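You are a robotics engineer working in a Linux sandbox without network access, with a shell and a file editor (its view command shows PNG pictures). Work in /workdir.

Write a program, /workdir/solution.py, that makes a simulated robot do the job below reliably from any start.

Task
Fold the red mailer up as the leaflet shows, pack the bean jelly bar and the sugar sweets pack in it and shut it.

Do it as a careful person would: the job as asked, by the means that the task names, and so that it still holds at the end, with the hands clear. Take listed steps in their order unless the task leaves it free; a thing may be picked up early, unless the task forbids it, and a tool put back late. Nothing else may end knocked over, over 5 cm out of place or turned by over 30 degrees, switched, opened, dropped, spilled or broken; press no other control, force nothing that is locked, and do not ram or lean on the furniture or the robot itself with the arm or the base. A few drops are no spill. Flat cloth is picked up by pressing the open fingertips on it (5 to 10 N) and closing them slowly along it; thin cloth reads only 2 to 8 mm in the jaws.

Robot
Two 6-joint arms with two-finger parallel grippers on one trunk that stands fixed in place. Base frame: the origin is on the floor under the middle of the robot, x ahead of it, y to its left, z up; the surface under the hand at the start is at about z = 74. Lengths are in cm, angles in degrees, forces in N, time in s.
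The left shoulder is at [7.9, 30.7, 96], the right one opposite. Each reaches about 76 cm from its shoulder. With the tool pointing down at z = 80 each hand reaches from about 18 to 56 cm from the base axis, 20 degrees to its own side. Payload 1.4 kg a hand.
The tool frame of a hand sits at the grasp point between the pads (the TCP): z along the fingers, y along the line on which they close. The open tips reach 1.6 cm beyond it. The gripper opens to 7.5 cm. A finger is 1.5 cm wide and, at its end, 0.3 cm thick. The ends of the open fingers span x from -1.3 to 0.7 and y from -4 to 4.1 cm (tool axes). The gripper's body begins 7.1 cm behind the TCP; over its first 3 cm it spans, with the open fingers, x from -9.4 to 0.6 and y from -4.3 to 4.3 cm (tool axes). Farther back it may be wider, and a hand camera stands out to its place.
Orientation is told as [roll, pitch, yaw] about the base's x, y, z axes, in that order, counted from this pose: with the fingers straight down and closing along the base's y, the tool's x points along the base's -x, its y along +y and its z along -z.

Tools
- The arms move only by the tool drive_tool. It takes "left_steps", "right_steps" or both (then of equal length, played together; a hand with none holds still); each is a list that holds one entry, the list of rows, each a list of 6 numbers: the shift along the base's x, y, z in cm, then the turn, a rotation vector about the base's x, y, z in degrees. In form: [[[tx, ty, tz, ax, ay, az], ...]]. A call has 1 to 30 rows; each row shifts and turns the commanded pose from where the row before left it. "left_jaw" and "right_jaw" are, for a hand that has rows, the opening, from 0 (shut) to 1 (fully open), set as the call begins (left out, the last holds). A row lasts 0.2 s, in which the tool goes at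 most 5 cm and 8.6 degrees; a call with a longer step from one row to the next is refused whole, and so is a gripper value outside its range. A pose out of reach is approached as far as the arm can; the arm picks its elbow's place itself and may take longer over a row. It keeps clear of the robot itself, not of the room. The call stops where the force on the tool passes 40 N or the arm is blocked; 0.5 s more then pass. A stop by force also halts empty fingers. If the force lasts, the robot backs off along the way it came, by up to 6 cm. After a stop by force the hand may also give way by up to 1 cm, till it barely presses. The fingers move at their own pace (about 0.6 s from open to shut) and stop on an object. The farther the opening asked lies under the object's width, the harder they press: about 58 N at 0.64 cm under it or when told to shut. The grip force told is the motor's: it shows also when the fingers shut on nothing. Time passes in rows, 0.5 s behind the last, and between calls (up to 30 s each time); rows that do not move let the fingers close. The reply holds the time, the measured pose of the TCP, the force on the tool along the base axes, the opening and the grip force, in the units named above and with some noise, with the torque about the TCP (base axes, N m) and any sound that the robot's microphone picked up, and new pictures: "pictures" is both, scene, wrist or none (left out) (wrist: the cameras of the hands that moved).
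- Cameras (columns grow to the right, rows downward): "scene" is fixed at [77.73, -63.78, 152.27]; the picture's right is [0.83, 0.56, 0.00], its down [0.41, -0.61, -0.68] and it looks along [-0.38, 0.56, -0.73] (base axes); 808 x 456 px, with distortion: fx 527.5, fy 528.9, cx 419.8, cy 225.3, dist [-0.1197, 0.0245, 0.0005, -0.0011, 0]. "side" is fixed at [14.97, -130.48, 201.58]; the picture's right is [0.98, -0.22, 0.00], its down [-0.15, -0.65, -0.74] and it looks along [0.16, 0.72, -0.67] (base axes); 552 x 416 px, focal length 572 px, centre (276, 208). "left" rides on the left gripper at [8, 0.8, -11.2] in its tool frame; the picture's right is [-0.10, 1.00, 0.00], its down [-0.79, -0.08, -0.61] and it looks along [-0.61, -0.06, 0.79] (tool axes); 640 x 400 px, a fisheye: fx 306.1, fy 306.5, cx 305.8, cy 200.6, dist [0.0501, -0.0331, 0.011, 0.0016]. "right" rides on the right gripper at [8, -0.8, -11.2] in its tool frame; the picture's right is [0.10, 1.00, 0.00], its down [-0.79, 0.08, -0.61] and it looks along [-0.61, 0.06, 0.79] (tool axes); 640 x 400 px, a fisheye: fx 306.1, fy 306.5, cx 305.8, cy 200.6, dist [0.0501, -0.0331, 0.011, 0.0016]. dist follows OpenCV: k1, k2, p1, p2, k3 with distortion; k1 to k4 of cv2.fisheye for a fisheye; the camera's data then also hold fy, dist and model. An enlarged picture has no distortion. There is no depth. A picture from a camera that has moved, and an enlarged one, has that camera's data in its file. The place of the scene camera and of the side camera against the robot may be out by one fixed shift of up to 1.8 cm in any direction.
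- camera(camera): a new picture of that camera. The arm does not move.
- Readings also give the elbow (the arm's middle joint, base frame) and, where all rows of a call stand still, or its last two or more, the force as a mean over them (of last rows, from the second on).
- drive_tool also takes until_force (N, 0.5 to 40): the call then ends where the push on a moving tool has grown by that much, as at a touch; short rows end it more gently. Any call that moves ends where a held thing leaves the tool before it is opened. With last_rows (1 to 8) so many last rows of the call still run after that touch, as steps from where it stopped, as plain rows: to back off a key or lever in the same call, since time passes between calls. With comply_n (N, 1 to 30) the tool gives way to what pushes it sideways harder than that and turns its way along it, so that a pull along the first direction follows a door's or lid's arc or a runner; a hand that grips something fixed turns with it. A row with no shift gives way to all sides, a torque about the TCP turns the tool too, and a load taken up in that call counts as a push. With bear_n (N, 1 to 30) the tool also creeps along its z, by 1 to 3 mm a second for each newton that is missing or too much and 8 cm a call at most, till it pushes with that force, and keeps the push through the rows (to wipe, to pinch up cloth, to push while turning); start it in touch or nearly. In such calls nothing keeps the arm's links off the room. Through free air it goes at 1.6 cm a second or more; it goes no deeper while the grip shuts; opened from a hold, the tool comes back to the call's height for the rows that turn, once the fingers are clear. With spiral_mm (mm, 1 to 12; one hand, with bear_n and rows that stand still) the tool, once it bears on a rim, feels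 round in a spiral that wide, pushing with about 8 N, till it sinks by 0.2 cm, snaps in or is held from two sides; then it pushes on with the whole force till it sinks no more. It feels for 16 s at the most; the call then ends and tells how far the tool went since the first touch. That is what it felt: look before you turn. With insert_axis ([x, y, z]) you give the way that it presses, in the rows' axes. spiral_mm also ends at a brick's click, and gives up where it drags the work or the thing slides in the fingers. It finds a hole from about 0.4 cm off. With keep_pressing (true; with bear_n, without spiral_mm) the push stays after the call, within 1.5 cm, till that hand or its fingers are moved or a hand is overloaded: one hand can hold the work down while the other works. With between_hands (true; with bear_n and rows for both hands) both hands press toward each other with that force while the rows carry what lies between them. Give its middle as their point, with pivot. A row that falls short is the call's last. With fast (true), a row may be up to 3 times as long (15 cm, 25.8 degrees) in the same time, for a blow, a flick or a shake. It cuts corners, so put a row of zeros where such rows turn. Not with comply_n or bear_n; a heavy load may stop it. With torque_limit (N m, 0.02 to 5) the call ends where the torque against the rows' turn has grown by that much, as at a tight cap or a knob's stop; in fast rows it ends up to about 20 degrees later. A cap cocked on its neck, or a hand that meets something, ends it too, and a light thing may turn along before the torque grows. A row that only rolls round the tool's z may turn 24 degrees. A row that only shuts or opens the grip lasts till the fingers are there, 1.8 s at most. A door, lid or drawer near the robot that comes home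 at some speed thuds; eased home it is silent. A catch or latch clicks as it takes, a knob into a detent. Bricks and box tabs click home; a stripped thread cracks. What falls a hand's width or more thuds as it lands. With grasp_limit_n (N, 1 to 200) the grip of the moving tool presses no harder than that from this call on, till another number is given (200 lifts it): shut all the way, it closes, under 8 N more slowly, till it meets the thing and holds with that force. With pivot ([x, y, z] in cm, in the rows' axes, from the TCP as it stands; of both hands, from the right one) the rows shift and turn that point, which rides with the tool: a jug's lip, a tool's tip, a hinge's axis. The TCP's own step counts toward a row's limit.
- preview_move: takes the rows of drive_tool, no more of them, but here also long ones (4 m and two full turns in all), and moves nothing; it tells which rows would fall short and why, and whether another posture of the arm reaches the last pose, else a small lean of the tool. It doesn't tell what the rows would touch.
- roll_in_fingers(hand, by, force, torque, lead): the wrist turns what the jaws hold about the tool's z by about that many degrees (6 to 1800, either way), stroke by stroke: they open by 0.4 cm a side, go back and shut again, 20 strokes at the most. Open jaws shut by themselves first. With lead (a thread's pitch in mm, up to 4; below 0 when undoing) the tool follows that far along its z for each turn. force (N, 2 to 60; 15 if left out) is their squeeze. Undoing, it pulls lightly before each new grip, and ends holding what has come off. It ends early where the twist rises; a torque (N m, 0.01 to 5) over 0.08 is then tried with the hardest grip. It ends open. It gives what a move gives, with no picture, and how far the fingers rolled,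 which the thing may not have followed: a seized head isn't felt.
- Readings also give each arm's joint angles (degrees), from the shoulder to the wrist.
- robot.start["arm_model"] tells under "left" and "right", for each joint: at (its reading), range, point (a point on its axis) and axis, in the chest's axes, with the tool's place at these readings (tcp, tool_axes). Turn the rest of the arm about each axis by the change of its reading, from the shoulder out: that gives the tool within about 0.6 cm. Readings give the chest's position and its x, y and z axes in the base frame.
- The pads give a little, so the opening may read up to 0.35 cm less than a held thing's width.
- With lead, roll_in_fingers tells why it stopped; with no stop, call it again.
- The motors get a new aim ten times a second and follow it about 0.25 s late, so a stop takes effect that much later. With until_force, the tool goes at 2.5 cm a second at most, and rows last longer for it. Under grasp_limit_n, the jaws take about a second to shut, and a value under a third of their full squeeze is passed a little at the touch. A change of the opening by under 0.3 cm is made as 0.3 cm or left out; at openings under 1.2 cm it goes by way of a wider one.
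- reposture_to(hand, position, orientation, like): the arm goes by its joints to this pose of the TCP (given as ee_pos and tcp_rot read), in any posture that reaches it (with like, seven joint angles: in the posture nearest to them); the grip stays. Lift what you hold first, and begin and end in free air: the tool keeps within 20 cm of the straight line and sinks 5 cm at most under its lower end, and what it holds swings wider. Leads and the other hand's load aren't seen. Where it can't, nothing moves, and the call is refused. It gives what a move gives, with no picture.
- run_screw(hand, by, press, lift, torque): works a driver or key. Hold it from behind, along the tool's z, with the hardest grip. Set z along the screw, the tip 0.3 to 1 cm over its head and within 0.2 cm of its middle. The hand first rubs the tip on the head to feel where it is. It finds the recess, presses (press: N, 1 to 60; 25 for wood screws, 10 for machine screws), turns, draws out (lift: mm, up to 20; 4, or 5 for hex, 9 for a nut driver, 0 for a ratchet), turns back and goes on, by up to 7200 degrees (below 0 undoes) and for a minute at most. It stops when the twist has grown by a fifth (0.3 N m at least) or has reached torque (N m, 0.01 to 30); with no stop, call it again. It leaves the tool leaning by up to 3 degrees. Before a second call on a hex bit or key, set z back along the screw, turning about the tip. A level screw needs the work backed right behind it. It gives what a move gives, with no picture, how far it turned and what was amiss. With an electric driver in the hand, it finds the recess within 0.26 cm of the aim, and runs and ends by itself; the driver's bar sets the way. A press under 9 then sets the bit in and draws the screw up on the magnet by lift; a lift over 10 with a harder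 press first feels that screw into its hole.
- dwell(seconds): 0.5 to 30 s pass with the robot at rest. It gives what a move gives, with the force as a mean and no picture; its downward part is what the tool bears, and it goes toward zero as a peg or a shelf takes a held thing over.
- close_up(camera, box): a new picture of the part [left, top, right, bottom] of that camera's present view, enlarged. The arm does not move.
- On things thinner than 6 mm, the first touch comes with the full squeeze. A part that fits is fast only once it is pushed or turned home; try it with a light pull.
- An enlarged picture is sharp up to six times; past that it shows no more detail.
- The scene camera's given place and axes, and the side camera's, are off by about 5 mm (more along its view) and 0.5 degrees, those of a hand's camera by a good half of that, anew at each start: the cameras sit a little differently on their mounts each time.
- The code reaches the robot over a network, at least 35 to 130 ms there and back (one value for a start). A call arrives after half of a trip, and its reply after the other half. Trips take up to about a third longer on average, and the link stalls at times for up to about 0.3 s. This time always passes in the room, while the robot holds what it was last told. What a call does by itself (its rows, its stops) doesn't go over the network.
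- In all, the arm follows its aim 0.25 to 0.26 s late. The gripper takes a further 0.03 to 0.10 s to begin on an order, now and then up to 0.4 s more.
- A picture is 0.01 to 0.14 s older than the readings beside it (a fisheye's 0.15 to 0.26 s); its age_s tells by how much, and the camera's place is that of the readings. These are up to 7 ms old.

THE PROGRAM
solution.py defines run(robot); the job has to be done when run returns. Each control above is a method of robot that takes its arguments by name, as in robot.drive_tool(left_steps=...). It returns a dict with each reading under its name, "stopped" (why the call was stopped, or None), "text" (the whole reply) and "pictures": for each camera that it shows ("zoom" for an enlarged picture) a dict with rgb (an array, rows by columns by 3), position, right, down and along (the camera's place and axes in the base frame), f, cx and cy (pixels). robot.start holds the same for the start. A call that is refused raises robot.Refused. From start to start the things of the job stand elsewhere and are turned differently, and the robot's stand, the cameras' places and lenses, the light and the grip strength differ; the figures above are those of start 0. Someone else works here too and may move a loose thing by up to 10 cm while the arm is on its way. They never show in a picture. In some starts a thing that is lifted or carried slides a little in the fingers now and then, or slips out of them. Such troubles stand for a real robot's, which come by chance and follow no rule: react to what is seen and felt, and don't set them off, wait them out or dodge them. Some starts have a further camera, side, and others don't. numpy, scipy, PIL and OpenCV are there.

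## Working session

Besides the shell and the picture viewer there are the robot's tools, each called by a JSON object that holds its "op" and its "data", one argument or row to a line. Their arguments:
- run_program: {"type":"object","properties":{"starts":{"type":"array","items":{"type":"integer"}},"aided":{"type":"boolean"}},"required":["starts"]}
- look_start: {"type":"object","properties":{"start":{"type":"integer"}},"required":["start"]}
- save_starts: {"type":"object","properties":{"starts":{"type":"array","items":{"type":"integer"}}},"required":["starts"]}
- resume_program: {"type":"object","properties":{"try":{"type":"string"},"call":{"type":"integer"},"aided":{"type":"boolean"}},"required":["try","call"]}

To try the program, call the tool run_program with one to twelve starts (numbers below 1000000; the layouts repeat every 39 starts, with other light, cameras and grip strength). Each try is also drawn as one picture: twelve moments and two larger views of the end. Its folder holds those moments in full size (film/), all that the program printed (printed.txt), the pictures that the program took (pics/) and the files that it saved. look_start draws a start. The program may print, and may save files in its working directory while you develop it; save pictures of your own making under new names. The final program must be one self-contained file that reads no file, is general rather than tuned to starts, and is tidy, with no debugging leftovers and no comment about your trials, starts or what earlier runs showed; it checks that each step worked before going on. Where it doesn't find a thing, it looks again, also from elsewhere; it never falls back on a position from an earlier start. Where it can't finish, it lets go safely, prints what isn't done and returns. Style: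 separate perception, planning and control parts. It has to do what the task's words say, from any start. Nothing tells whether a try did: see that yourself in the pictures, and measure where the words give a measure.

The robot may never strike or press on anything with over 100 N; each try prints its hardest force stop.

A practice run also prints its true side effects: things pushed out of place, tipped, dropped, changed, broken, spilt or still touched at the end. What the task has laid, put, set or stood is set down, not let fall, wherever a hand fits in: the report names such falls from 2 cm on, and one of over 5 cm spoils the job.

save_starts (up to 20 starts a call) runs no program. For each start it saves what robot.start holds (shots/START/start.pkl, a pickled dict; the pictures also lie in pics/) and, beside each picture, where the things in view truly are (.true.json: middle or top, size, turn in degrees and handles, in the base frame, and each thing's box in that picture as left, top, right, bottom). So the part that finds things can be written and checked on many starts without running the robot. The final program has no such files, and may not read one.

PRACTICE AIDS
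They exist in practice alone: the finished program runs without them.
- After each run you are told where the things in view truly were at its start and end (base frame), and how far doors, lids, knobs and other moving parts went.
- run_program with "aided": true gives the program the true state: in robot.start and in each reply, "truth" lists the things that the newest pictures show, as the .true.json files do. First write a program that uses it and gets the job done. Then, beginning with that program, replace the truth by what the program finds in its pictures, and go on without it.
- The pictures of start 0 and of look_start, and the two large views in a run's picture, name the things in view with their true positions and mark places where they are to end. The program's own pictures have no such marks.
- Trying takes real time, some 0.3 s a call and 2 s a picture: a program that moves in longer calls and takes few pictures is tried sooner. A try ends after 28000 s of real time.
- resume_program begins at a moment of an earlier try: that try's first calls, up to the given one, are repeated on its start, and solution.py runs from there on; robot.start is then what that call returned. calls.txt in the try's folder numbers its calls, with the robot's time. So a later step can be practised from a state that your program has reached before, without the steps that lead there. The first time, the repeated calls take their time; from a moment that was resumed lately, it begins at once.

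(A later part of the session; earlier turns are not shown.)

```bash
cd /workdir/dev; cat a_base.py b_kin.py c_model.py d_shape.py
```

```text
import numpy as np
import cv2
from scipy.spatial.transform import Rotation

# ----------------------------------------------------------------------------
# Geometry helpers
# ----------------------------------------------------------------------------
EX, EY, EZ = np.eye(3)
TOOL_DOWN = np.diag([-1.0, 1.0, -1.0])
SIDES = ("left", "right")


def vec(*values):
    return np.array(values, float)


def unit(v):
    v = np.asarray(v, float)
    return v / max(np.linalg.norm(v), 1e-12)


def cosd(a):
    return np.cos(np.radians(a))


def sind(a):
    return np.sin(np.radians(a))


def wrap(a):
    return (a + 180.0) % 360.0 - 180.0


def heading(v):
    return float(np.degrees(np.arctan2(v[1], v[0])))


def rotvec(v):
    """Rotation matrix of a rotation vector in degrees."""
    return cv2.Rodrigues(np.radians(np.asarray(v, float)))[0]


def turn_of(R):
    """Rotation vector in degrees of a rotation matrix."""
    return Rotation.from_matrix(R).as_rotvec(degrees=True)


def frame(R=None, p=None):
    T = np.eye(4)
    if R is not None:
        T[:3, :3] = R
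    if p is not None:
        T[:3, 3] = p
    return T


def inverse(T):
    return frame(T[:3, :3].T, -T[:3, :3].T @ T[:3, 3])


def apply(T, points):
    return np.asarray(points, float) @ T[:3, :3].T + T[:3, 3]


def turn_about(point, turn):
    """Rigid motion that turns about an axis through a point."""
    R = rotvec(turn)
    return frame(R, point - R @ point)


def flat_pose(x, y, z, yaw):
    return frame(rotvec(EZ * yaw), (x, y, z))


def tool_axes(along, across):
    """Tool orientation with the fingers along one direction and x as near as can be to another."""
    z = unit(along)
    x = unit(across - z * np.dot(across, z))
    return np.column_stack([x, np.cross(z, x), z])


def blend(A, B, s):
    """The pose a share s of the way from A to B."""
    R = rotvec(turn_of(B[:3, :3] @ A[:3, :3].T) * s) @ A[:3, :3]
    return frame(R, A[:3, 3] + (B[:3, 3] - A[:3, 3]) * s)


def read_pose(reply, side):
    R = Rotation.from_euler("xyz", reply[side + "_tcp_rot"], degrees=True).as_matrix()
    return frame(R @ TOOL_DOWN, reply[side + "_ee_pos"])


# ----------------------------------------------------------------------------
# Cameras
# ----------------------------------------------------------------------------
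class Picture:
    """A picture with its lens and its pose (columns: right, down, along)."""

    def __init__(self, data):
        self.rgb = np.ascontiguousarray(data["rgb"])
        self.height, self.width = self.rgb.shape[:2]
        R = np.column_stack([data["right"], data["down"], data["along"]])
        u, _, vt = np.linalg.svd(R)
        self.pose = frame(u @ vt, data["position"])
        self.focal = vec(data["f"], data.get("fy", data["f"]))
        self.centre = vec(data["cx"], data["cy"])
        self.model = data.get("model")
        self.dist = np.asarray(data.get("dist", np.zeros(5)), float)

    def pixels(self, local):
        """Pixels of points given in the camera's own axes."""
        x, y, z = local[..., 0], local[..., 1], local[..., 2]
        k = self.dist
        if self.model == "fisheye":
            r = np.hypot(x, y) + 1e-9
            t = np.minimum(np.arctan2(r, z), 1.6)
            t2 = t * t
            s = t * (1 + t2 * (k[0] + t2 * (k[1] + t2 * (k[2] + t2 * k[3])))) / r
            a, b = x * s, y * s
        else:
            z = np.maximum(z, 1e-3)
            a, b = x / z, y / z
            r2 = np.minimum(a * a + b * b, 1.5)
            s = 1 + r2 * (k[0] + r2 * (k[1] + r2 * k[4]))
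            a, b = (a * s + 2 * k[2] * a * b + k[3] * (r2 + 2 * a * a),
                    b * s + k[2] * (r2 + 2 * b * b) + 2 * k[3] * a * b)
        return np.stack([a, b], -1) * self.focal + self.centre

    def project(self, points, pose=None):
        return self.pixels(apply(inverse(self.pose if pose is None else pose), points))

    def rays(self, pixels):
        """Unit rays of pixels, in the camera's own axes."""
        q = (np.asarray(pixels, float).reshape(-1, 2) - self.centre) / self.focal
        k = self.dist
        if self.model == "fisheye":
            r = np.linalg.norm(q, axis=1) + 1e-9
            t = r.copy()
            for _ in range(8):
                t2 = t * t
                t = r / (1 + t2 * (k[0] + t2 * (k[1] + t2 * (k[2] + t2 * k[3]))))
            return np.column_stack([q * (np.sin(t) / r)[:, None], np.cos(t)])
        flat = cv2.undistortPoints(q.reshape(-1, 1, 2), np.eye(3), k).reshape(-1, 2)
        d = np.column_stack([flat, np.ones(len(flat))])
        return d / np.linalg.norm(d, axis=1)[:, None]

    def on_level(self, pixels, z):
        """Where the rays of pixels meet the level plane at height z."""
        d = self.rays(pixels) @ self.pose[:3, :3].T
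        eye = self.pose[:3, 3]
        return eye + d * ((z - eye[2]) / np.minimum(d[:, 2], -1e-3))[:, None]


# ----------------------------------------------------------------------------
# The arms: kinematics and shape
# ----------------------------------------------------------------------------
MIRROR = {"left": 1.0, "right": -1.0}
ARM_ROOT = {"left": vec(6.0, 30.0, 96.0), "right": vec(6.0, -30.0, 96.0)}
SHOULDER_OUT, UPPER_ARM, FOREARM, FOREARM_BEND = 2.0, 26.4, 25.22, 13.76
WRIST_LINK, HAND_LENGTH, HAND_CRANK = 7.4, 16.63, 4.4
JOINT_RANGE = np.array([[-148, 173], [-88, 118], [2, 175], [-88, 88], [2, 178], [-118, 118]], float)


def read_joints(reply, side):
    return np.delete(np.array(reply[side + "_joint angles"], float), 2)


def forward(side, q):
    """Tool pose and the points shoulder, elbow, end of forearm and wrist for six joint angles."""
    s = MIRROR[side]
    out = vec(cosd(q[0]), -s * sind(q[0]), 0.0)
    across = np.cross(EZ, out)

    def leaning(angle):
        return sind(angle) * out + cosd(angle) * EZ

    shoulder = ARM_ROOT[side] + SHOULDER_OUT * out
    elbow = shoulder + UPPER_ARM * leaning(q[1])
    knuckle = elbow + FOREARM * leaning(q[1] + q[2] - FOREARM_BEND)
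    pitch = q[1] + q[2] + q[3]
    wrist = knuckle + WRIST_LINK * leaning(pitch)
    z = cosd(q[4] - 90) * leaning(pitch) + s * sind(q[4] - 90) * across
    x = rotvec(-s * q[5] * z) @ leaning(pitch + 90)
    tool = frame(np.column_stack([x, np.cross(z, x), z]), wrist + HAND_LENGTH * z + HAND_CRANK * x)
    return tool, np.array([shoulder, elbow, knuckle, wrist])


def backward(side, tool):
    """Joint angles for a tool pose, and how many degrees they stay inside their ranges (below 0: out of reach)."""
    s = MIRROR[side]
    x, z = tool[:3, 0], tool[:3, 2]
    w = tool[:3, 3] - HAND_LENGTH * z - HAND_CRANK * x - ARM_ROOT[side]
    azimuth = np.arctan2(w[1], w[0])
    out = vec(np.cos(azimuth), np.sin(azimuth), 0.0)
    across = vec(-out[1], out[0], 0.0)
    pitch = np.arctan2(z @ out, z[2]) % (2 * np.pi)
    swing = np.degrees(np.arcsin(np.clip(s * (z @ across), -1, 1)))
    r = np.hypot(w[0], w[1]) - SHOULDER_OUT - WRIST_LINK * np.sin(pitch)
    h = w[2] - WRIST_LINK * np.cos(pitch)
    span = np.hypot(r, h)
    c = (span ** 2 - UPPER_ARM ** 2 - FOREARM ** 2) / (2 * UPPER_ARM * FOREARM)
    bend = np.arccos(np.clip(c, -1, 1))
    lean = np.arctan2(r, h) - np.arctan2(FOREARM * np.sin(bend), UPPER_ARM + FOREARM * np.cos(bend))
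    back = np.cos(pitch) * out - np.sin(pitch) * EZ
    roll = np.degrees(np.arctan2(-s * (x @ np.cross(z, back)), x @ back))
    q2, q3 = np.degrees(lean), np.degrees(bend) + FOREARM_BEND
    q = vec(-s * np.degrees(azimuth), q2, q3, np.degrees(pitch) - q2 - q3, 90 + swing, roll)
    slack = min(np.min(q - JOINT_RANGE[:, 0]), np.min(JOINT_RANGE[:, 1] - q),
                5.0 * (UPPER_ARM + FOREARM - 0.3 - span))
    return q, float(slack)


def jacobian(side, q):
    """Shift (cm) and turn (radians) of the tool for each radian of each joint."""
    tool = forward(side, q)[0]
    columns = []
    for step in np.eye(6) * 0.01:
        moved = forward(side, q + step)[0]
        spin = moved[:3, :3] @ tool[:3, :3].T
        columns.append(np.r_[moved[:3, 3] - tool[:3, 3], spin[2, 1], spin[0, 2], spin[1, 0]])
    return np.array(columns).T / np.radians(0.01)


JOINT_STIFFNESS = vec(80.0, 80.0, 80.0, 10.0, 10.0, 10.0)
TIP = vec(0.0, 0.0, 1.6)


def joint_lead(side, q, force, point=TIP):
    """Degrees by which the aim of the soft joints must lead for a point of the tool to push with a force."""
    arm = forward(side, q)[0][:3, :3] @ point
    torque = jacobian(side, q).T @ np.r_[force, np.cross(arm, force)] / 100.0
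    return np.degrees(torque / JOINT_STIFFNESS)


# ----------------------------------------------------------------------------
# The mailer. Its frame: origin under the middle of the floor panel, x to its
# right, y to its back (the lid), z up. Outlines are those of the flat blank.
# ----------------------------------------------------------------------------
CARD = 0.25
HALF_WIDTH, HALF_DEPTH, WALL = 10.83, 6.65, 6.31
EAR_X, RIM_X, INNER_X, INNER_END = 10.5, 17.13, 17.81, 23.9
LID_Y, TUCK_Y, TUCK_END, WING_X = 12.96, 25.9, 31.7, 9.7


class Panel:
    def __init__(self, name, parent, point, axis, outline):
        self.name, self.parent = name, parent
        self.point = vec(point[0], point[1], CARD / 2)
        self.axis = vec(axis[0], axis[1], 0.0)
        outline = np.array(outline, float)
        following = np.roll(outline, -1, 0)
        if np.sum(outline[:, 0] * following[:, 1] - outline[:, 1] * following[:, 0]) < 0:
            outline = outline[::-1]
        self.outline = outline


def build_panels():
    def both(half):
        return half + [(-x, y) for x, y in half[::-1]]

    front = [(EAR_X, -HALF_DEPTH), (EAR_X, -LID_Y), (1.05, -LID_Y), (0.95, -12.4), (0.5, -11.98)]
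    tuck = [(9.2, TUCK_Y), (9.2, 29.8), (9.0, 30.55), (8.5, 31.15), (7.85, 31.55), (7.1, TUCK_END)]
    panels = [
        Panel("floor", None, (0, 0), (1, 0), both([(HALF_WIDTH, -HALF_DEPTH), (HALF_WIDTH, HALF_DEPTH)])),
        Panel("front", "floor", (0, -HALF_DEPTH), (-1, 0), both(front)),
        Panel("back", "floor", (0, HALF_DEPTH), (1, 0), both([(EAR_X, HALF_DEPTH), (EAR_X, LID_Y)])),
        Panel("lid", "back", (0, LID_Y), (1, 0), both([(WING_X, LID_Y), (WING_X, TUCK_Y)])),
        Panel("tuck", "lid", (0, TUCK_Y), (1, 0), both(tuck)),
    ]
    ear = [(EAR_X, 6.95), (16.3, 6.95), (16.65, 7.4), (16.65, 11.15), (14.2, 12.5), (EAR_X, 12.75)]
    wing = [(WING_X, 13.15), (11.3, 13.8), (12.45, 14.75), (13.45, 15.95), (14.6, 17.85), (15.05, 18.9),
            (15.05, 23.45), (WING_X, 25.35)]

    def strip(x0, y0, x1, y1):
        return [(x0, -y0), (x1, -y1), (x1, y1), (x0, y0)]

    for s, tag in ((1, "R"), (-1, "L")):
        for name, parent, hinge, outline in (
                ("front_ear", "front", EAR_X, [(x, -y) for x, y in ear]),
                ("back_ear", "back", EAR_X, ear),
                ("outer", "floor", HALF_WIDTH, strip(HALF_WIDTH, 6.75, RIM_X, 6.75)),
                ("rim", "outer" + tag, RIM_X, strip(RIM_X, 6.35, INNER_X, 6.33)),
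                ("inner", "rim" + tag, INNER_X, strip(INNER_X, 6.33, INNER_END, 6.05)),
                ("wing", "lid", WING_X, wing)):
            panels.append(Panel(name + tag, parent, (s * hinge, 0), (0, -s), [(s * x, y) for x, y in outline]))
    return {panel.name: panel for panel in panels}


PANELS = build_panels()
HINGES = [name for name in PANELS if name != "floor"]


def panel_frames(pose, angles):
    """For each panel, the motion that takes its points of the flat blank to where they are now."""
    frames = {"floor": pose}
    for name in HINGES:
        panel = PANELS[name]
        frames[name] = frames[panel.parent] @ turn_about(panel.point, panel.axis * angles.get(name, 0.0))
    return frames


# ----------------------------------------------------------------------------
# Shapes for keeping clear: the arms as balls (x, y, z, radius), the card as flat panels
# ----------------------------------------------------------------------------
FINGER_BALLS = np.array([
    [0.0, 0.15, 1.1, 0.55], [-0.1, 0.25, 0.0, 0.65], [-1.3, 0.25, -0.2, 0.6], [-0.1, 0.45, -1.5, 0.7],
    [-1.4, 0.45, -1.6, 0.7], [-2.7, 0.45, -1.7, 0.7], [-0.3, 0.7, -3.2, 0.9], [-2.2, 0.7, -3.3, 0.9],
    [-4.0, 0.7, -3.4, 0.9], [-0.6, 1.1, -5.2, 1.2], [-3.0, 1.1, -5.2, 1.2], [-5.5, 1.1, -5.2, 1.2],
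    [-8.2, 1.1, -6.2, 1.2]])
BODY_BALLS = np.array(
    [[x, y, -8.0, 1.5] for x in (-0.8, -3.2, -5.6, -8.0) for y in (-2.9, 0.0, 2.9)]
    + [[-4.4, 0.0, z, 3.1] for z in (-11.0, -14.0, -17.0, -19.0)]
    + [[x, 0.0, -12.0, 1.4] for x in (0.0, 2.0, 4.0, 6.0)] + [[8.6, 0.0, -12.0, 2.4]])
FINGERS = slice(0, 2 * len(FINGER_BALLS))
HAND = slice(0, 2 * len(FINGER_BALLS) + len(BODY_BALLS))
BEAM = vec(-12.0, -42.0, 83.0), vec(12.5, 42.0, 89.5)
MAST = np.array([[0.0, 0.0, z, 3.5] for z in range(90, 135, 3)])


def robot_balls(side, tool, gap):
    """The balls of a hand and its arm: fingers, gripper, wrist, forearm, upper arm."""
    fingers = np.vstack([(FINGER_BALLS + [0, gap / 2, 0, 0]) * [1, s, 1, 1] for s in (1, -1)])
    hand = np.vstack([fingers, BODY_BALLS])
    hand[:, :3] = apply(tool, hand[:, :3])
    shoulder, elbow, knuckle, wrist = forward(side, backward(side, tool)[0])[1]
    motor = unit(np.cross(np.cross(EZ, wrist - ARM_ROOT[side]), knuckle - wrist))
    arm = [[*(wrist + motor * d), 3.4] for d in (3.0, 6.0)] + [[*(knuckle + motor * 4.0), 4.0]]
    for a, b, count, radius in ((wrist, knuckle, 2, 3.6), (knuckle, elbow, 7, 4.2), (elbow, shoulder, 6, 4.8)):
        arm += [[*(a + (b - a) * k / count), radius] for k in range(count)]
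    return np.vstack([hand, arm])


def ball_gap(a, b):
    d = np.linalg.norm(a[:, None, :3] - b[None, :, :3], axis=2)
    return float(np.min(d - a[:, None, 3] - b[None, :, 3]))


def box_gap(balls, low, high):
    outside = np.maximum(np.maximum(low - balls[:, :3], balls[:, :3] - high), 0.0)
    return float(np.min(np.linalg.norm(outside, axis=1) - balls[:, 3]))


def trunk_gap(balls):
    """Room between a hand with its wrist and the robot's own beam and mast."""
    near = balls[:HAND.stop + 6]
    return min(box_gap(near, *BEAM), ball_gap(near, MAST))


def panel_borders(outline):
    """Half planes (nx, ny, offset) that bound a panel."""
    hull = cv2.convexHull(outline.astype(np.float32)).reshape(-1, 2).astype(float)
    along = np.roll(hull, -1, 0) - hull
    normals = np.column_stack([along[:, 1], -along[:, 0]]) / np.linalg.norm(along, axis=1)[:, None]
    normals *= np.sign(np.sum(normals * (hull - hull.mean(0)), axis=1))[:, None]
    return np.column_stack([normals, np.sum(normals * hull, axis=1)])


BORDERS = {name: panel_borders(panel.outline) for name, panel in PANELS.items()}


def beyond_panel(name, flat):
    """How far points of the blank's plane lie outside a panel (below 0: inside)."""
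    border = BORDERS[name]
    return np.max(flat[..., :2] @ border[:, :2].T - border[:, 2], axis=-1)


def card_gap(balls, frames, names):
    least = np.inf
    for name in names:
        local = apply(inverse(frames[name]), balls[:, :3])
        d = np.hypot(np.maximum(beyond_panel(name, local), 0.0), local[:, 2] - CARD / 2)
        least = min(least, float(np.min(d - balls[:, 3])) - CARD / 2)
    return least


def cast_on_card(eye, rays, frames):
    """For each ray the number of the first panel that it meets (-1: none) and the distance."""
    first, reach = np.full(len(rays), -1), np.full(len(rays), np.inf)
    for k, name in enumerate(PANELS):
        back = inverse(frames[name])
        origin, local = apply(back, eye), rays @ back[:3, :3].T
        t = (CARD / 2 - origin[2]) / np.where(np.abs(local[:, 2]) < 1e-6, 1e-6, local[:, 2])
        hit = (t > 0) & (t < reach) & (beyond_panel(name, origin + local * t[:, None]) < 0)
        first[hit], reach[hit] = k, t[hit]
    return first, reach


def hidden_by_robot(eye, rays, reach, balls, margin):
    """Which rays pass through an arm, the mast or the beam before they have gone their reach."""
    balls = np.vstack([balls, MAST])
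    towards = balls[:, :3] - eye
    t = rays @ towards.T
    miss = np.sum(towards ** 2, axis=1) - t ** 2
    hidden = np.any((miss < (balls[:, 3] + margin) ** 2) & (t > 0) & (t < reach[:, None] + balls[:, 3]), axis=1)
    steps = np.where(np.abs(rays) < 1e-9, 1e-9, rays)
    a, b = (BEAM[0] - margin - eye) / steps, (BEAM[1] + margin - eye) / steps
    enter, leave = np.minimum(a, b).max(1), np.maximum(a, b).min(1)
    return hidden | ((enter < leave) & (enter > 0) & (enter < reach))
```

View /workdir/start0/pics/000_scene.png

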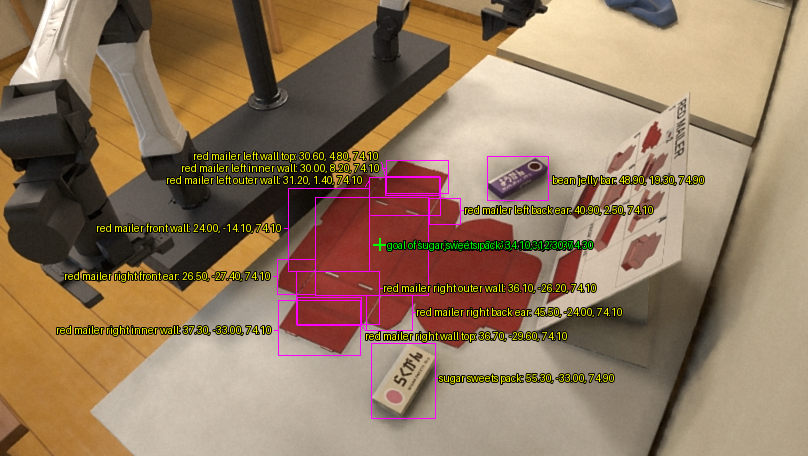

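```bash
cd /workdir/dev; cat e_track.py g_hands.py
```

```text
# ----------------------------------------------------------------------------
# Perception: one estimate holds the errors of the arms and cameras and the
# state of the mailer, and is fitted to the card's edges in the pictures
# ----------------------------------------------------------------------------
ARM_DOUBT = np.r_[[4.0] * 6, [1.5] * 3, [0.6] * 2, [0.3] * 3, [0.25] * 3]
FIXED_DOUBT = np.r_[[0.5] * 3, [1.0] * 3]
TUNE_AT = {"left": slice(0, 17), "right": slice(17, 34), "scene": slice(34, 40), "side": slice(40, 46)}
TUNES = 46
STATES = TUNES + 6 + len(HINGES)
HINGE_AT = {name: TUNES + 6 + k for k, name in enumerate(HINGES)}
SHAKE = np.r_[[0.2] * 3, [0.1] * 3]
NAMES = list(PANELS)


def lineage(name):
    return [] if name == "floor" else lineage(PANELS[name].parent) + [name]


def edge_marks(spacing=0.6):
    """Points along the cut edges and creases: panel number, place, outward normal."""
    marks = []
    for k, panel in enumerate(PANELS.values()):
        for a, b in zip(panel.outline, np.roll(panel.outline, -1, 0)):
            count = max(1, int(round(np.linalg.norm(b - a) / spacing)))
            t = unit(b - a)
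            marks += [[k, *(a + (b - a) * (i + 0.5) / count), t[1], -t[0]] for i in range(count)]
    marks = np.array(marks)
    level = np.zeros((len(marks), 1))
    return marks[:, 0].astype(int), np.hstack([marks[:, 1:3], level + CARD / 2]), np.hstack([marks[:, 3:], level])


MARK_PANEL, MARK_POINT, MARK_NORMAL = edge_marks()
CARRIED_BY = np.array([[hinge in lineage(name) for hinge in HINGES] for name in NAMES])


def sample(image, pixels):
    """Values of an image at a two-dimensional array of pixels."""
    pixels = pixels.astype(np.float32)
    return cv2.remap(image, pixels[..., 0], pixels[..., 1], cv2.INTER_LINEAR, borderMode=cv2.BORDER_REPLICATE)


class View(Picture):
    """A picture with the readings of its moment and the measures that edges are found in."""

    def __init__(self, camera, data, reply):
        super().__init__(data)
        self.camera = camera
        self.joints = {side: read_joints(reply, side) for side in SIDES}
        self.gaps = {side: reply[side + "_finger_gap"] for side in SIDES}
        if camera in SIDES:
            self.mount = inverse(read_pose(reply, camera)) @ self.pose
        smooth = cv2.GaussianBlur(self.rgb.astype(np.float32), (0, 0), 0.7)
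        red, green = smooth[..., 0], smooth[..., 1]
        self.redness = (red - green) / (red + green + 12.0)
        self.shade = np.log(smooth + 8.0)


class Estimate:
    def __init__(self):
        self.tune = np.zeros(TUNES)
        self.pose = np.eye(4)
        self.angles = dict.fromkeys(HINGES, 0.0)
        self.cov = np.diag(np.r_[ARM_DOUBT, ARM_DOUBT, FIXED_DOUBT, FIXED_DOUBT, np.full(STATES - TUNES, 0.01)] ** 2)

    # -- the arms and cameras as they truly stand
    def footing(self, side, tune):
        t = tune[TUNE_AT[side]]
        return frame(None, t[6:9]) @ turn_about(vec(35.0, 0.0, 74.0), vec(t[9], t[10], 0.0))

    def tool(self, side, joints, tune=None):
        tune = self.tune if tune is None else tune
        return self.footing(side, tune) @ forward(side, joints + tune[TUNE_AT[side]][:6])[0]

    def joints_for(self, side, tool):
        """The joint readings at which the tool truly has this pose, and their slack."""
        q, slack = backward(side, inverse(self.footing(side, self.tune)) @ tool)
        q = q - self.tune[TUNE_AT[side]][:6]
        return q, min(slack, backward(side, forward(side, q)[0])[1], q[2] - FOREARM_BEND - 10.0)

    def eye(self, view, tune=None):
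        tune = self.tune if tune is None else tune
        t = tune[TUNE_AT[view.camera]][-6:]
        given = view.mount if view.camera in SIDES else view.pose
        pose = frame(rotvec(t[:3]) @ given[:3, :3], given[:3, 3] + t[3:])
        return self.tool(view.camera, view.joints[view.camera], tune) @ pose if view.camera in SIDES else pose

    def screening_balls(self, view):
        balls = []
        for side in SIDES:
            own = robot_balls(side, self.tool(side, view.joints[side]), view.gaps[side])
            balls.append(own[:HAND.stop - 5] if side == view.camera else own)
        return np.vstack(balls)

    # -- the mailer
    def frames(self, **changes):
        return panel_frames(self.pose, {**self.angles, **changes})

    def loosen(self, shift=0.0, yaw=0.0, lift=0.0, **hinges):
        """Admit that the mailer may have moved by so much since it was last seen."""
        extra = np.zeros(STATES)
        extra[TUNES:TUNES + 6] = shift, shift, lift, 4.0 * lift, 4.0 * lift, yaw
        for name, doubt in hinges.items():
            extra[HINGE_AT[name]] = doubt
        self.cov = self.cov + np.diag(extra ** 2)

    def moved(self, step):
        """Pose and hinge angles after a step of the state."""
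        pose = frame(rotvec(step[TUNES + 3:TUNES + 6]) @ self.pose[:3, :3], self.pose[:3, 3] + step[TUNES:TUNES + 3])
        return pose, {name: angle + step[HINGE_AT[name]] for name, angle in self.angles.items()}

    def eye_twists(self, view, tune):
        """Turn (radians) and shift of a camera for a unit of each of its errors."""
        eye = self.eye(view, tune)
        twists = np.zeros((6, TUNES))
        for k in range(TUNES)[TUNE_AT[view.camera]]:
            D = (self.eye(view, tune + 0.01 * np.eye(TUNES)[k]) @ inverse(eye) - np.eye(4)) / 0.01
            twists[:, k] = D[2, 1], D[0, 2], D[1, 0], *D[:3, 3]
        return twists

    def fit(self, views, rounds=9):
        """Fit the state to the card's edges in some views; returns for each (edges expected, edges matched)."""
        size = STATES + 6 * len(views)
        prior = np.zeros((size, size))
        prior[:STATES, :STATES] = np.linalg.inv(self.cov)
        prior[STATES:, STATES:] = np.diag(np.tile(SHAKE, len(views)) ** -2.0)
        spread = np.linalg.inv(prior)
        twists = [self.eye_twists(view, self.tune) for view in views]
        screens = [self.screening_balls(view) for view in views]
        x = np.zeros(size)
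        for turn in range(rounds):
            pose, angles = self.moved(x)
            frames = panel_frames(pose, angles)
            rows, offsets, widths, owners = [], [], [], []
            for k, view in enumerate(views):
                own = slice(STATES + 6 * k, STATES + 6 * k + 6)
                eye = self.eye(view, self.tune + x[:TUNES])
                eye = frame(rotvec(x[own][:3]) @ eye[:3, :3], eye[:3, 3] + x[own][3:])
                edges = Edges(view, eye, frames, screens[k])
                J = np.zeros((len(edges.points), size))
                J[:, :TUNES] = -edges.wrench @ twists[k]
                J[:, TUNES:STATES] = edges.mailer_slopes(frames)
                J[:, own] = -edges.slopes_about(eye[:3, 3])
                doubt = np.sqrt(np.sum((J @ spread) * J, axis=1))
                width = np.clip(2.5 * doubt, 3.0, 60.0) * 0.62 ** turn + 2.5
                rows.append(J), widths.append(width), offsets.append(edges.search(width))
                owners.append(np.full(len(J), k))
            J, offset, width, owner = (np.concatenate(part) for part in (rows, offsets, widths, owners))
            found = np.isfinite(offset)
            offset = np.nan_to_num(offset)
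            step = np.zeros(size)
            for _ in range(6):
                weight = found / (1 + ((offset - J @ step) / (0.3 * width)) ** 2) ** 2 / (0.4 * width) ** 2
                information = prior + J.T @ (J * weight[:, None])
                step = np.linalg.solve(information, J.T @ (weight * offset) - prior @ x)
            x += step
        matched = found & (np.abs(offset - J @ step) < 1.3)
        self.pose, self.angles = self.moved(x)
        self.tune = self.tune + x[:TUNES]
        self.cov = np.linalg.inv(information)[:STATES, :STATES]
        return [(int(np.sum(owner == k)), int(np.sum(matched & (owner == k)))) for k in range(len(views))]


class Edges:
    """The card's edges that a camera should see, for one state of the mailer."""

    def __init__(self, view, eye, frames, screens):
        self.view = view
        stack = np.array([frames[name] for name in NAMES])[MARK_PANEL]
        middle = np.einsum("nij,nj->ni", stack[:, :3, :3], MARK_POINT) + stack[:, :3, 3]
        outward = np.einsum("nij,nj->ni", stack[:, :3, :3], MARK_NORMAL)
        face, origin = stack[:, :3, 2], eye[:3, 3]
        reach = np.linalg.norm(middle - origin, axis=1)
        rays = (middle - origin) / reach[:, None]
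        across = np.cross(rays, np.cross(outward, face))
        across /= np.linalg.norm(across, axis=1)[:, None] + 1e-9
        across *= np.sign(np.sum(across * outward, axis=1))[:, None]
        points = middle + face * (CARD / 2 * np.sign(np.sum(across * face, axis=1)))[:, None]
        pixels = view.project(points, eye)
        keep = ((pixels > 5).all(1) & (pixels < [view.width - 6, view.height - 6]).all(1)
                & (rays @ eye[:3, 2] > 0.3))
        keep[keep] = ~hidden_by_robot(origin, rays[keep], reach[keep], screens, 0.3)
        index = np.flatnonzero(keep)
        probe = np.maximum(4.0 * reach[index] / view.focal[0], 0.45)[:, None] * across[index]
        inner = middle[index] - 0.1 * outward[index] - origin
        outer = points[index] + probe - origin
        both = np.vstack([inner, outer])
        first, depth = cast_on_card(origin, both / np.linalg.norm(both, axis=1)[:, None], frames)
        seen = first[:len(index)] == MARK_PANEL[index]
        index = index[seen & (first[len(index):] < 0)]
        self.panel, self.points, self.pixels = MARK_PANEL[index], points[index], pixels[index]
        slope = np.stack([view.project(self.points + 0.01 * axis, eye) - self.pixels for axis in np.eye(3)], 2) / 0.01
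        along = np.einsum("nij,nj->ni", slope, np.cross(outward, face)[index])
        normal = np.column_stack([along[:, 1], -along[:, 0]]) / (np.linalg.norm(along, axis=1)[:, None] + 1e-9)
        self.normal = normal * np.sign(np.einsum("ni,nij,nj->n", normal, slope, across[index]))[:, None]
        push = np.einsum("ni,nij->nj", self.normal, slope)
        self.wrench = np.hstack([np.cross(self.points, push), push])

    def slopes_about(self, centre):
        """Pixels that each edge moves for a degree about each axis through a point, and for a cm along it."""
        push = self.wrench[:, 3:]
        return np.hstack([np.radians(np.cross(self.points - centre, push)), push])

    def mailer_slopes(self, frames):
        whole = self.slopes_about(frames["floor"][:3, 3])
        columns = [whole[:, 3:], whole[:, :3]]
        for k, name in enumerate(HINGES):
            axis, point = frames[name][:3, :3] @ PANELS[name].axis, apply(frames[name], PANELS[name].point)
            turn = np.radians(self.wrench @ np.r_[axis, np.cross(point, axis)])
            columns.append((turn * CARRIED_BY[self.panel, k])[:, None])
        return np.hstack(columns)

    def search(self, width):
        """How far along its normal each edge lies in the picture (nan: not found)."""
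        if not len(width):
            return np.zeros(0)
        half = np.ceil(width.max()) + 3.0
        s = np.arange(-half, half + 0.1, 0.5)
        lines = self.pixels[:, None] + s[None, :, None] * self.normal[:, None]
        red, shade = sample(self.view.redness, lines), sample(self.view.shade, lines)
        inside, outside = red[:, :-12], red[:, 12:]
        brighter = shade[:, 12:, 1] - shade[:, :-12, 1]
        likely = (inside > 0.25) & (inside - outside > 0.17) & (brighter > 0.1)
        steep = shade[:, 7:-5, 1] - shade[:, 5:-7, 1] + red[:, 5:-7] - red[:, 7:-5]
        s = s[6:-6]
        score = steep * likely * np.exp(-0.5 * (s / width[:, None]) ** 2) * (np.abs(s) <= width[:, None])
        best = np.clip(score.argmax(1), 1, len(s) - 2)
        rows = np.arange(len(best))
        a, b, c = (steep[rows, best + k] for k in (-1, 0, 1))
        fine = np.clip(0.25 * (a - c) / np.minimum(a - 2 * b + c, -1e-6), -0.25, 0.25)
        return np.where(score.max(1) > 0.03, s[best] + fine, np.nan)


# ----------------------------------------------------------------------------
# Control: moves to true poses, with a lead for the force to push with and for the joints' friction
# ----------------------------------------------------------------------------
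JOINT_FRICTION = vec(0.2, 0.65, 0.3, 0.35, 0.35, 0.3)
OPENING = 7.5


class Goal:
    """A true pose of the tool, and the force that a point of the tool is to push with there."""

    def __init__(self, pose, force=(0.0, 0.0, 0.0), point=TIP):
        self.pose, self.force, self.point = pose, np.asarray(force, float), point

    def shifted(self, shift, force=(0.0, 0.0, 0.0)):
        return Goal(frame(None, shift) @ self.pose, force, self.point)


def touching(axes, place, point=TIP, force=(0.0, 0.0, 0.0)):
    """The goal that brings a point of the tool to a place."""
    return Goal(frame(axes, place - axes @ point), force, point)


class Hands:
    def __init__(self, robot, estimate):
        self.robot, self.estimate, self.reply = robot, estimate, robot.start
        self.sent, self.rest, self.lead, self.slip = {}, {}, {}, {}
        self.clicks = 0
        for side in SIDES:
            self.anchor(side)

    def anchor(self, side):
        self.sent[side] = read_pose(self.reply, side)
        self.rest[side] = backward(side, self.sent[side])[0]
        self.lead[side], self.slip[side] = np.zeros(6), np.zeros(6)

    def joints(self, side):
        return backward(side, read_pose(self.reply, side))[0]

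    def pose(self, side):
        return self.estimate.tool(side, self.joints(side))

    def aim(self, side):
        return self.estimate.tool(side, self.rest[side])

    def gap(self, side):
        return self.reply[side + "_finger_gap"]

    def balls(self, side):
        return robot_balls(side, self.pose(side), self.gap(side))

    def pushing(self, side, point=TIP):
        """The force that a point of the tool pushes with, reckoned from how far the joints trail their aim."""
        q = self.joints(side)
        trail = backward(side, self.sent[side])[0] - q - self.slip[side]
        per_newton = np.column_stack([joint_lead(side, q, axis, point) for axis in np.eye(3)])
        return np.linalg.lstsq(per_newton / JOINT_FRICTION[:, None], trail / JOINT_FRICTION, rcond=None)[0]

    def move(self, routes, step=1.0, jaws=None, by_joints=False, hold=0, **options):
        """Move each hand through its goals, all in step; returns why it was stopped, or None."""
        routes = {side: route if isinstance(route, list) else [route] for side, route in routes.items()}
        states = {side: [(self.rest[side], self.lead[side], self.slip[side])] for side in routes}
        for leg in zip(*routes.values()):
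            ways = {side: self.way(side, states[side][-1], goal, by_joints) for side, goal in zip(routes, leg)}
            count = max(self.rows_needed(side, way, step) for side, way in ways.items())
            for side, way in ways.items():
                for k in range(count):
                    q, lead = way((k + 1) / count)
                    before, _, slip = states[side][-1]
                    states[side].append((q, lead, np.clip(slip + 2.0 * (q - before), -JOINT_FRICTION, JOINT_FRICTION)))
        return self.send({side: rows[1:] + rows[-1:] * hold for side, rows in states.items()}, jaws or {}, options)

    def way(self, side, state, goal, by_joints):
        q0, lead0, _ = state
        q1 = self.estimate.joints_for(side, goal.pose)[0]
        lead1 = joint_lead(side, q1, goal.force, goal.point)
        start = self.estimate.tool(side, q0)

        def at(s):
            q = q0 + (q1 - q0) * s if by_joints else self.estimate.joints_for(side, blend(start, goal.pose, s))[0]
            return q, lead0 + (lead1 - lead0) * s
        return at

    @staticmethod
    def rows_needed(side, way, step):
        poses = [forward(side, sum(way(s)))[0] for s in np.linspace(0, 1, 7)]
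        rows = np.array([row_between(a, b) for a, b in zip(poses, poses[1:])])
        turn = min(6.5, 4.0 * step)
        need = max(np.linalg.norm(rows[:, :3], axis=1).max() / step, np.linalg.norm(rows[:, 3:], axis=1).max() / turn)
        return max(1, int(np.ceil(6 * need - 0.01)))

    def send(self, states, jaws, options):
        poses = {side: [forward(side, sum(state))[0] for state in rows] for side, rows in states.items()}
        total = len(next(iter(states.values())))
        for begin in range(0, total, 30):
            end = min(begin + 30, total)
            call = dict(options)
            for side in states:
                chain = [self.sent[side]] + poses[side][begin:end]
                call[side + "_steps"] = [[row_between(a, b).tolist() for a, b in zip(chain, chain[1:])]]
                if side in jaws:
                    call[side + "_jaw"] = float(np.clip(jaws[side] / OPENING, 0.0, 1.0))
                self.sent[side] = chain[-1]
                self.rest[side], self.lead[side], self.slip[side] = states[side][end - 1]
            self.reply = self.robot.drive_tool(**call)
            self.clicks += "click" in self.reply["text"]
            if self.reply["stopped"]:
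                for side in states:
                    self.anchor(side)
                return self.reply["stopped"]
        return None

    def wait(self, sides, rows=2, jaws=None, **options):
        states = {side: [(self.rest[side], self.lead[side], self.slip[side])] * rows for side in sides}
        return self.send(states, jaws or {}, options)

    def grip(self, side, opening, force=200):
        return self.wait([side], 3, {side: opening}, grasp_limit_n=force)

    def settle(self, *sides):
        """Take out what friction has left of the way, for hands that are in free air."""
        for _ in range(2):
            off = [side for side in sides
                   if np.linalg.norm(apply(self.pose(side), TIP) - apply(self.aim(side), TIP)) > 0.15]
            if not off:
                return
            for side in off:
                self.slip[side] = self.slip[side] + np.clip(self.rest[side] - self.joints(side), -1.0, 1.0)
            self.wait(off)


def row_between(a, b):
    return np.r_[b[:3, 3] - a[:3, 3], turn_of(b[:3, :3] @ a[:3, :3].T)]
```

```bash
cd /workdir/dev; cat t_dev.py x1.py; cat lib.py mont.py; cat ../tmp/dry.py
```

```text
# dev-only helpers
import pickle
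LOG = open('log.txt', 'a')
def log(*a):
    def f(x):
        if isinstance(x, np.ndarray): return np.round(x, 2).tolist()
        if isinstance(x, (float, np.floating)): return round(float(x), 2)
        if isinstance(x, dict): return ' '.join(f'{k}={f(v)}' for k, v in x.items())
        if isinstance(x, (list, tuple)): return [f(v) for v in x]
        return x
    print(*[f(x) for x in a], file=LOG, flush=True)
TRUE_NAMES = {'inner wall': 'inner', 'front ear': 'front_ear', 'back ear': 'back_ear', 'wall top': 'rim', 'outer wall': 'outer', 'front wall': 'front', 'back wall': 'back', 'lid': 'lid', 'lid wing': 'wing', 'tuck flap': 'tuck'}
class Spy:
    """wraps the robot: counts calls, notes truth and stops"""
    def __init__(self, robot):
        self.r = robot; self.start = robot.start; self.Refused = robot.Refused; self.n = 0; self.T = {}; self.fresh = {}; self.note(robot.start); self.last = robot.start; self.meta = []
    def note(self, r):
        for t in r.get('truth', []) or []: self.T[t['name']] = t; self.fresh[t['name']] = self.n
    def __getattr__(self, name):
        def call(**kw):
            r = getattr(self.r, name)(**kw); self.n += 1; self.note(r)
            if 'left_ee_pos' in r: self.last = r
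            if r.get('stopped'): log(f'  [{self.n}] stopped:', r['stopped'][:110])
            for line in r.get('text', '').split('\n'):
                if any(w in line for w in ('sound', 'click', 'thud', 'crack')): log(f'  [{self.n}]', line[:140])
            for k, p in (r.get('pictures') or {}).items():
                self.meta.append(dict(n=self.n, key=k, camera=kw.get('camera', k), data={a: b for a, b in p.items() if a != 'rgb'}, reply={a: b for a, b in self.last.items() if a not in ('pictures', 'text', 'truth')}, truth=dict(self.T), fresh=dict(self.fresh)))
                pickle.dump(self.meta, open('meta.pkl', 'wb'))
            return r
        return call
    def angles(self):
        return true_angles(self.T)
    def state(self, tag=''):
        if 'red mailer' not in self.T: return
        m = self.T['red mailer']
        log(f"[{self.n}] {tag}:", m['centre'], m['yaw'], 'tilt', m['tilt'], {k: v for k, v in self.angles().items() if abs(v) > 0.9})
def true_angles(T):
    out = {}
    for n, t in T.items():
        if 'now' in t and n.startswith('red mailer'):
            w = n.split()[2:]; tag = {'left': 'L', 'right': 'R'}.get(w[0], ''); w = ' '.join(w[1:] if tag else w)
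            out[TRUE_NAMES[w] + tag] = t['now']
    return out
def true_pose(T):
    m = T['red mailer']; yaw = m['yaw']
    for n, sign in (('red mailer front wall', -1), ('red mailer back wall', 1)):
        if n in T and abs(wrap(heading(sign * vec(*T[n]['axis'])) - yaw)) < 1: yaw = heading(sign * vec(*T[n]['axis']))
    return flat_pose(*m['centre'][:2], 74.0, yaw)

def facing(yaw=0, lean=0, lean_dir=0):
    return rotvec(-lean * vec(-sind(lean_dir), cosd(lean_dir), 0)) @ rotvec(EZ * yaw) @ TOOL_DOWN

class Dev:
    def __init__(self, robot):
        self.robot = Spy(robot); self.est = Estimate(); self.hands = Hands(self.robot, self.est)
        self.est.pose = true_pose(self.robot.T); self.est.loosen(.05, .5)
        self.fixed = {c: Picture(p) for c, p in robot.start['pictures'].items() if c in ('scene', 'side')}
        self.est.fit([View(c, robot.start['pictures'][c], robot.start) for c in self.fixed])
    def view(self, c):
        return View(c, self.robot.camera(camera=c)['pictures'][c], self.hands.reply)
    def zoom(self, local, size, cam='scene'):
        pic = self.fixed[cam]; centre = apply(self.est.pose, local)
        u = pic.project(centre); w = size * pic.focal[0] / np.linalg.norm(pic.pose[:3, 3] - centre); h = w * pic.height / pic.width
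        b = [max(0, u[0] - w / 2), max(0, u[1] - h / 2), min(pic.width, u[0] + w / 2), min(pic.height, u[1] + h / 2)]
        return View(cam, self.robot.close_up(camera=cam, box=[int(v) for v in b])['pictures']['zoom'], self.hands.reply)
    def rep(self, tag, cam='scene', local=(0, 3, 5), size=62):
        self.zoom(local, size, cam); self.robot.state(tag)
    def sync(self):
        self.est.pose = true_pose(self.robot.T); self.est.angles.update(self.robot.angles())
    def park(self, *sides):
        self.hands.move({s: Goal(frame(facing(-35 * MIRROR[s]), vec(27, 37 * MIRROR[s], 97))) for s in sides}, step=4, by_joints=True)
    def calibrate(self):
        self.park(*SIDES)
        for s in SIDES:
            m = MIRROR[s]
            for p, yaw, lean, ld in (((28, 14, 90), -30, 0, 0), ((35, 8, 87), -100, 20, -90), ((42, 10, 88), -75, 35, -10), ((38, 2, 86), 20, 30, -60), ((30, 5, 85), 30, 10, 60), ((30, 20, 86), -40, 25, -120)):
                G = frame(facing(yaw * m, lean, ld * m), vec(p[0], p[1] * m, p[2]))
                assert self.est.joints_for(s, G)[1] > 0, (s, p)
                self.hands.move({s: Goal(G)}, step=4, by_joints=True, hold=2)
                v = self.view(s); a = self.hands.pose(s); n = self.est.fit([v])
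                log(' cal', s, n, (self.hands.pose(s) - a)[:3, 3], (self.hands.pose(s) - self.hands.aim(s))[:3, 3])
            self.park(s)
    def check(self, tag, routes, gaps, skip=()):
        out = {}
        for s, route in routes.items():
            o = [x for x in SIDES if x != s][0]; route = route if isinstance(route, list) else [route]
            B = [robot_balls(s, g.pose, gaps[s]) for g in route]
            out[s] = [min(self.est.joints_for(s, g.pose)[1] for g in route), min(ball_gap(b, self.hands.balls(o)) for b in B), min(trunk_gap(b) for b in B)]
        log(' check', tag, '(slack, other, trunk)', out)
def run(robot):
    d = Dev(robot); h = d.hands; est = d.est
    d.calibrate()
    def axes(): return est.pose, est.pose[:3, 0], est.pose[:3, 1]
    def press(s, G, F=22):
        h.move({s: G.shifted([0, 0, 8])}, step=4, by_joints=True, jaws={s: 7.5})
        h.move({s: G.shifted([0, 0, .7])}, step=2, hold=1); h.settle(s)
        h.move({s: [G, G.shifted([0, 0, 0], -F * EZ)]}, step=.8, hold=1)
        log('pressed', apply(inverse(est.pose), apply(h.pose(s), TIP)), h.pushing(s) @ est.pose[:3, :3])
    M, X, Y = axes(); Mi = inverse(M)
    H = touching(tool_axes(unit(-EZ - 0.5 * X), -X), apply(M, [6.5, 0.8, CARD]))
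    H = touching(tool_axes(unit(-EZ - 0.5 * X), X), apply(M, [6.5, 0.8, CARD]))
    d.check('hold', {'right': H}, {'right': 7.5})
    press('right', H)
    s = 'left'
    def Rof(lean): return tool_axes(-cosd(lean) * EZ + sind(lean) * Y, -X)
    R0 = Rof(8)
    if est.joints_for(s, touching(R0, apply(M, [-5, -13, 0])).pose)[1] < 5:
        def Rof(lean): return tool_axes(-cosd(lean) * EZ + sind(lean) * Y, X)
    loc = vec(0, -np.sign(Rof(0)[:, 1] @ Y) * 3.75, 1.6)
    def at(y, z, n=0, f=0, lean=8): return touching(Rof(lean), apply(M, [-7, y, z]), loc, n * Y + f * EZ)
    def arc(a, r, n, f, lean=8): return at(-HALF_DEPTH - r * cosd(a), r * sind(a), n, f, lean)
    d.check('lift', {s: [at(-14, 0), arc(60, 6.3, 0, 0), arc(110, 5, 0, 0, 30)]}, {s: 7.5})
    h.move({s: at(-14.5, 8)}, step=4, by_joints=True, jaws={s: 7.5})
    for N in (8, 11, 14, 17):
        h.move({s: at(-14.2, .5)}, step=2, hold=1); h.settle(s)
        Hn = H.shifted([0, 0, 0], -22 * EZ - (N - 5) * Y); H0 = H.shifted([0, 0, 0], -22 * EZ)
        h.move({s: [at(-14.2, 0, 0, -6), at(-12.96, 0, 2, -6), at(-12.96, 0, N, -7)], 'right': [H0, H0, Hn]}, step=.5, hold=1)
        log('push', N, apply(Mi, apply(h.pose(s), loc)), h.pushing(s, loc) @ M[:3, :3])
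        def lift(a): return max(0, (44 * min(a, 21) / 21 - N * 6.3 * sind(a)) / (6.3 * cosd(a)))
        h.move({s: [arc(a, 6.3, N, lift(a) + 1) for a in (0, 6, 12, 18)], 'right': [Hn] * 4}, step=.5, hold=2)
        d.rep(f'lift {N}'); log('   ', apply(Mi, apply(h.pose(s), loc)), h.pushing(s, loc) @ M[:3, :3])
        if d.robot.angles()['front'] > 10: break
        h.move({s: [at(-14.5, 2.5)], 'right': [H0]}, step=1)
        d.rep('free'); d.sync(); M, X, Y = axes(); Mi = inverse(M)
    else: return
    def nn(a): return min(N, 7 / sind(a))
    A = (26, 34, 42, 50, 60, 70)
    h.move({s: [arc(a, 6.3, nn(a), 1) for a in A], 'right': [H.shifted([0, 0, 0], -22 * EZ - (nn(a) - 5) * Y) for a in A]}, step=.5, hold=2); d.rep('70')
    h.move({s: [at(-11.5, 5.2), at(-12.5, 3.5)], 'right': [H0, H0]}, step=1, hold=2); d.rep('free')
    for top in (90, 110):
        h.move({s: [arc(a, 4.6, 7 * sind(a), 5 * cosd(a), max(8, a - 85)) for a in range(70, top + 1, 10)]}, step=.6, hold=2); d.rep(f'to {top}')
        log('   ', apply(Mi, apply(h.pose(s), loc)), h.pushing(s, loc) @ M[:3, :3])
        h.move({s: [at(-9.5, 4.3)]}, step=1, hold=2); d.rep('free')
    robot.dwell(seconds=30); d.rep('later'); d.view(s); d.view('right')
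    h.move({s: [at(-9.5, 12)], 'right': [H.shifted([0, 0, 12])]}, step=2); d.park(*SIDES); d.rep('parked'); d.sync(); M, X, Y = axes(); Mi = inverse(M)
    H = touching(tool_axes(unit(-EZ + 0.35 * X), -X), apply(M, [-3, 1.5, CARD]))
    if est.joints_for('left', H.pose)[1] < 5: H = touching(tool_axes(unit(-EZ + 0.35 * X), X), apply(M, [-3, 1.5, CARD]))
    d.check('hold', {'left': H}, {'left': 7.5})
    press('left', H, 20)
    s = 'right'
    def Rof(lean): return tool_axes(-cosd(lean) * EZ - sind(lean) * Y - 0.25 * X, X)
    loc = vec(0, np.sign(Rof(0)[:, 1] @ Y) * 3.75, 1.6)
    def at(y, z, n=0, f=0, lean=6): return touching(Rof(lean), apply(M, [6, y, z]), loc, -n * Y + f * EZ)
    def tipof(a):
        F = panel_frames(np.eye(4), dict(back=a, lid=.8 * min(a, 21), tuck=.3 * min(a, 21))); return apply(F['tuck'], [0, TUCK_END, 0])[1:]
    route = [at(*tipof(a), min(4, 55 / max(tipof(a)[1], 1) + 1), 1) for a in (0, 2, 5, 9, 14, 21, 28, 35, 42, 50, 58)]
    d.check('lid', {s: route}, {s: 7.5})
    h.move({s: at(33, 8)}, step=4, by_joints=True, jaws={s: 7.5})
    h.move({s: at(33, .5)}, step=2, hold=1); h.settle(s)
    h.move({s: [at(33, 0, 0, -6), at(TUCK_END, 0, 2, -6), at(TUCK_END, 0, 6, -5)]}, step=.5, hold=1)
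    log('push', apply(Mi, apply(h.pose(s), loc)), h.pushing(s, loc) @ M[:3, :3])
    h.move({s: route[:5]}, step=.6, hold=2); d.rep('lid 14', local=(0, 10, 5))
    h.move({s: route[5:]}, step=.8, hold=2); d.rep('lid 58', local=(0, 10, 8)); d.view(s); d.view('left')
import glob,json,pickle,sys,time
sys.path.insert(0,'/workdir/dev')
from PIL import Image
import os
for _f in ['a_base','b_kin','c_model','d_shape','e_track']: exec(compile(open(f'/workdir/dev/{_f}.py').read(),_f,'exec'))
np.set_printoptions(suppress=True,linewidth=200,precision=2)
def truth_of(s):
    T={}
    for f in glob.glob(f'/workdir/shots/{s}/pics/*.true.json'):
        for t in json.load(open(f))['things']: T[t['name']]=t
    return T
def draw(view,est,scale=1.5,marks=True):
    im=cv2.resize(view.rgb,None,fx=scale,fy=scale,interpolation=cv2.INTER_CUBIC)
    e=Edges(view,est.eye(view),est.frames(),est.screening_balls(view));o=e.search(np.full(len(e.points),3.0))
    for u,d in zip(e.pixels,o):
        cv2.circle(im,tuple(np.round(((u+.5)*scale-.5)*16).astype(int)),20,(0,255,0) if abs(d)<1.3 else (0,120,255),-1,cv2.LINE_AA,4)
    return im
def sheet(ims,cols,w=None,name='/workdir/tmp/a.png'):
    w=w or ims[0].shape[1]; ims=[cv2.resize(i,(w,int(i.shape[0]*w/i.shape[1])),interpolation=cv2.INTER_AREA) for i in ims];h=max(i.shape[0] for i in ims)
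    M=np.zeros((h*((len(ims)+cols-1)//cols),w*cols,3),np.uint8)
    for k,i in enumerate(ims): M[(k//cols)*h:(k//cols)*h+i.shape[0],(k%cols)*w:(k%cols+1)*w]=i
    Image.fromarray(M).save(name)
import sys,glob
from PIL import Image,ImageDraw
# mont.py run pattern cols width [from to]
R=sys.argv[1]
if R=='last': R=sorted(glob.glob('/workdir/runs/*'))[-1]
fs=sorted(glob.glob(f'{R}/{sys.argv[2]}'));c=int(sys.argv[3]);w=int(sys.argv[4])
if len(sys.argv)>5: fs=fs[int(sys.argv[5]):int(sys.argv[6])]
ims=[Image.open(f).convert('RGB') for f in fs];h=max(int(i.height*w/i.width) for i in ims)
M=Image.new('RGB',(c*w,h*((len(ims)+c-1)//c)))
for k,(f,i) in enumerate(zip(fs,ims)):
    i=i.resize((w,int(i.height*w/i.width)),Image.LANCZOS);d=ImageDraw.Draw(i);n=f.split('/')[-1][:-4];d.rectangle((0,0,7*len(n)+4,13),fill='black');d.text((2,1),n,fill='yellow');M.paste(i,((k%c)*w,(k//c)*h))
M.save('/workdir/tmp/a.png')
# dry run of solution.py against a fake robot that follows its commands (catches crashes, shows the checks)
import sys,os,pickle,glob,json
os.chdir('/workdir/tmp'); open('log.txt','w').close()
exec(compile(open('/workdir/solution.py').read(),'solution','exec'))
class Fake:
    class Refused(Exception): pass
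    def __init__(s,n):
        s.start=pickle.load(open(f'/workdir/shots/{n}/start.pkl','rb'));T={}
        for f in glob.glob(f'/workdir/shots/{n}/pics/*.true.json'):
            for t in json.load(open(f))['things']: T[t['name']]=t
        s.start['truth']=list(T.values());s.P={x:read_pose(s.start,x) for x in SIDES};s.g={x:7.5 for x in SIDES}
    def reply(s,**k):
        r=dict(stopped=None,text='',t=0,**k)
        for x in SIDES:
            r[x+'_ee_pos']=s.P[x][:3,3];r[x+'_tcp_rot']=Rotation.from_matrix(s.P[x][:3,:3]@TOOL_DOWN.T).as_euler('xyz',degrees=True)
            r[x+'_joint angles']=np.insert(backward(x,s.P[x])[0],2,0);r[x+'_finger_gap']=s.g[x]
        return r
    def drive_tool(s,**k):
        for x in SIDES:
            for row in k.get(x+'_steps',[[]])[0]:
                assert np.linalg.norm(row[:3])<5 and np.linalg.norm(row[3:])<8.6,row
                s.P[x]=frame(rotvec(row[3:])@s.P[x][:3,:3],s.P[x][:3,3]+row[:3])
            if x+'_jaw' in k: s.g[x]=7.5*k[x+'_jaw']
        return s.reply()
    def dwell(s,**k): return s.reply()
    def pic(s,c):
        p=dict(s.start['pictures'][c]);p['rgb']=p['rgb']*0
        if c in SIDES:
            C=s.P[c]@inverse(read_pose(s.start,c))@Picture(p).pose;p.update(right=C[:3,0],down=C[:3,1],along=C[:3,2],position=C[:3,3])
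        return p
    def camera(s,camera): return s.reply(pictures={camera:s.pic(camera)})
    def close_up(s,camera,box): return s.reply(pictures={'zoom':s.pic(camera)})
if len(sys.argv)>2: exec(sys.argv[2])
run(Fake(int(sys.argv[1])))
```

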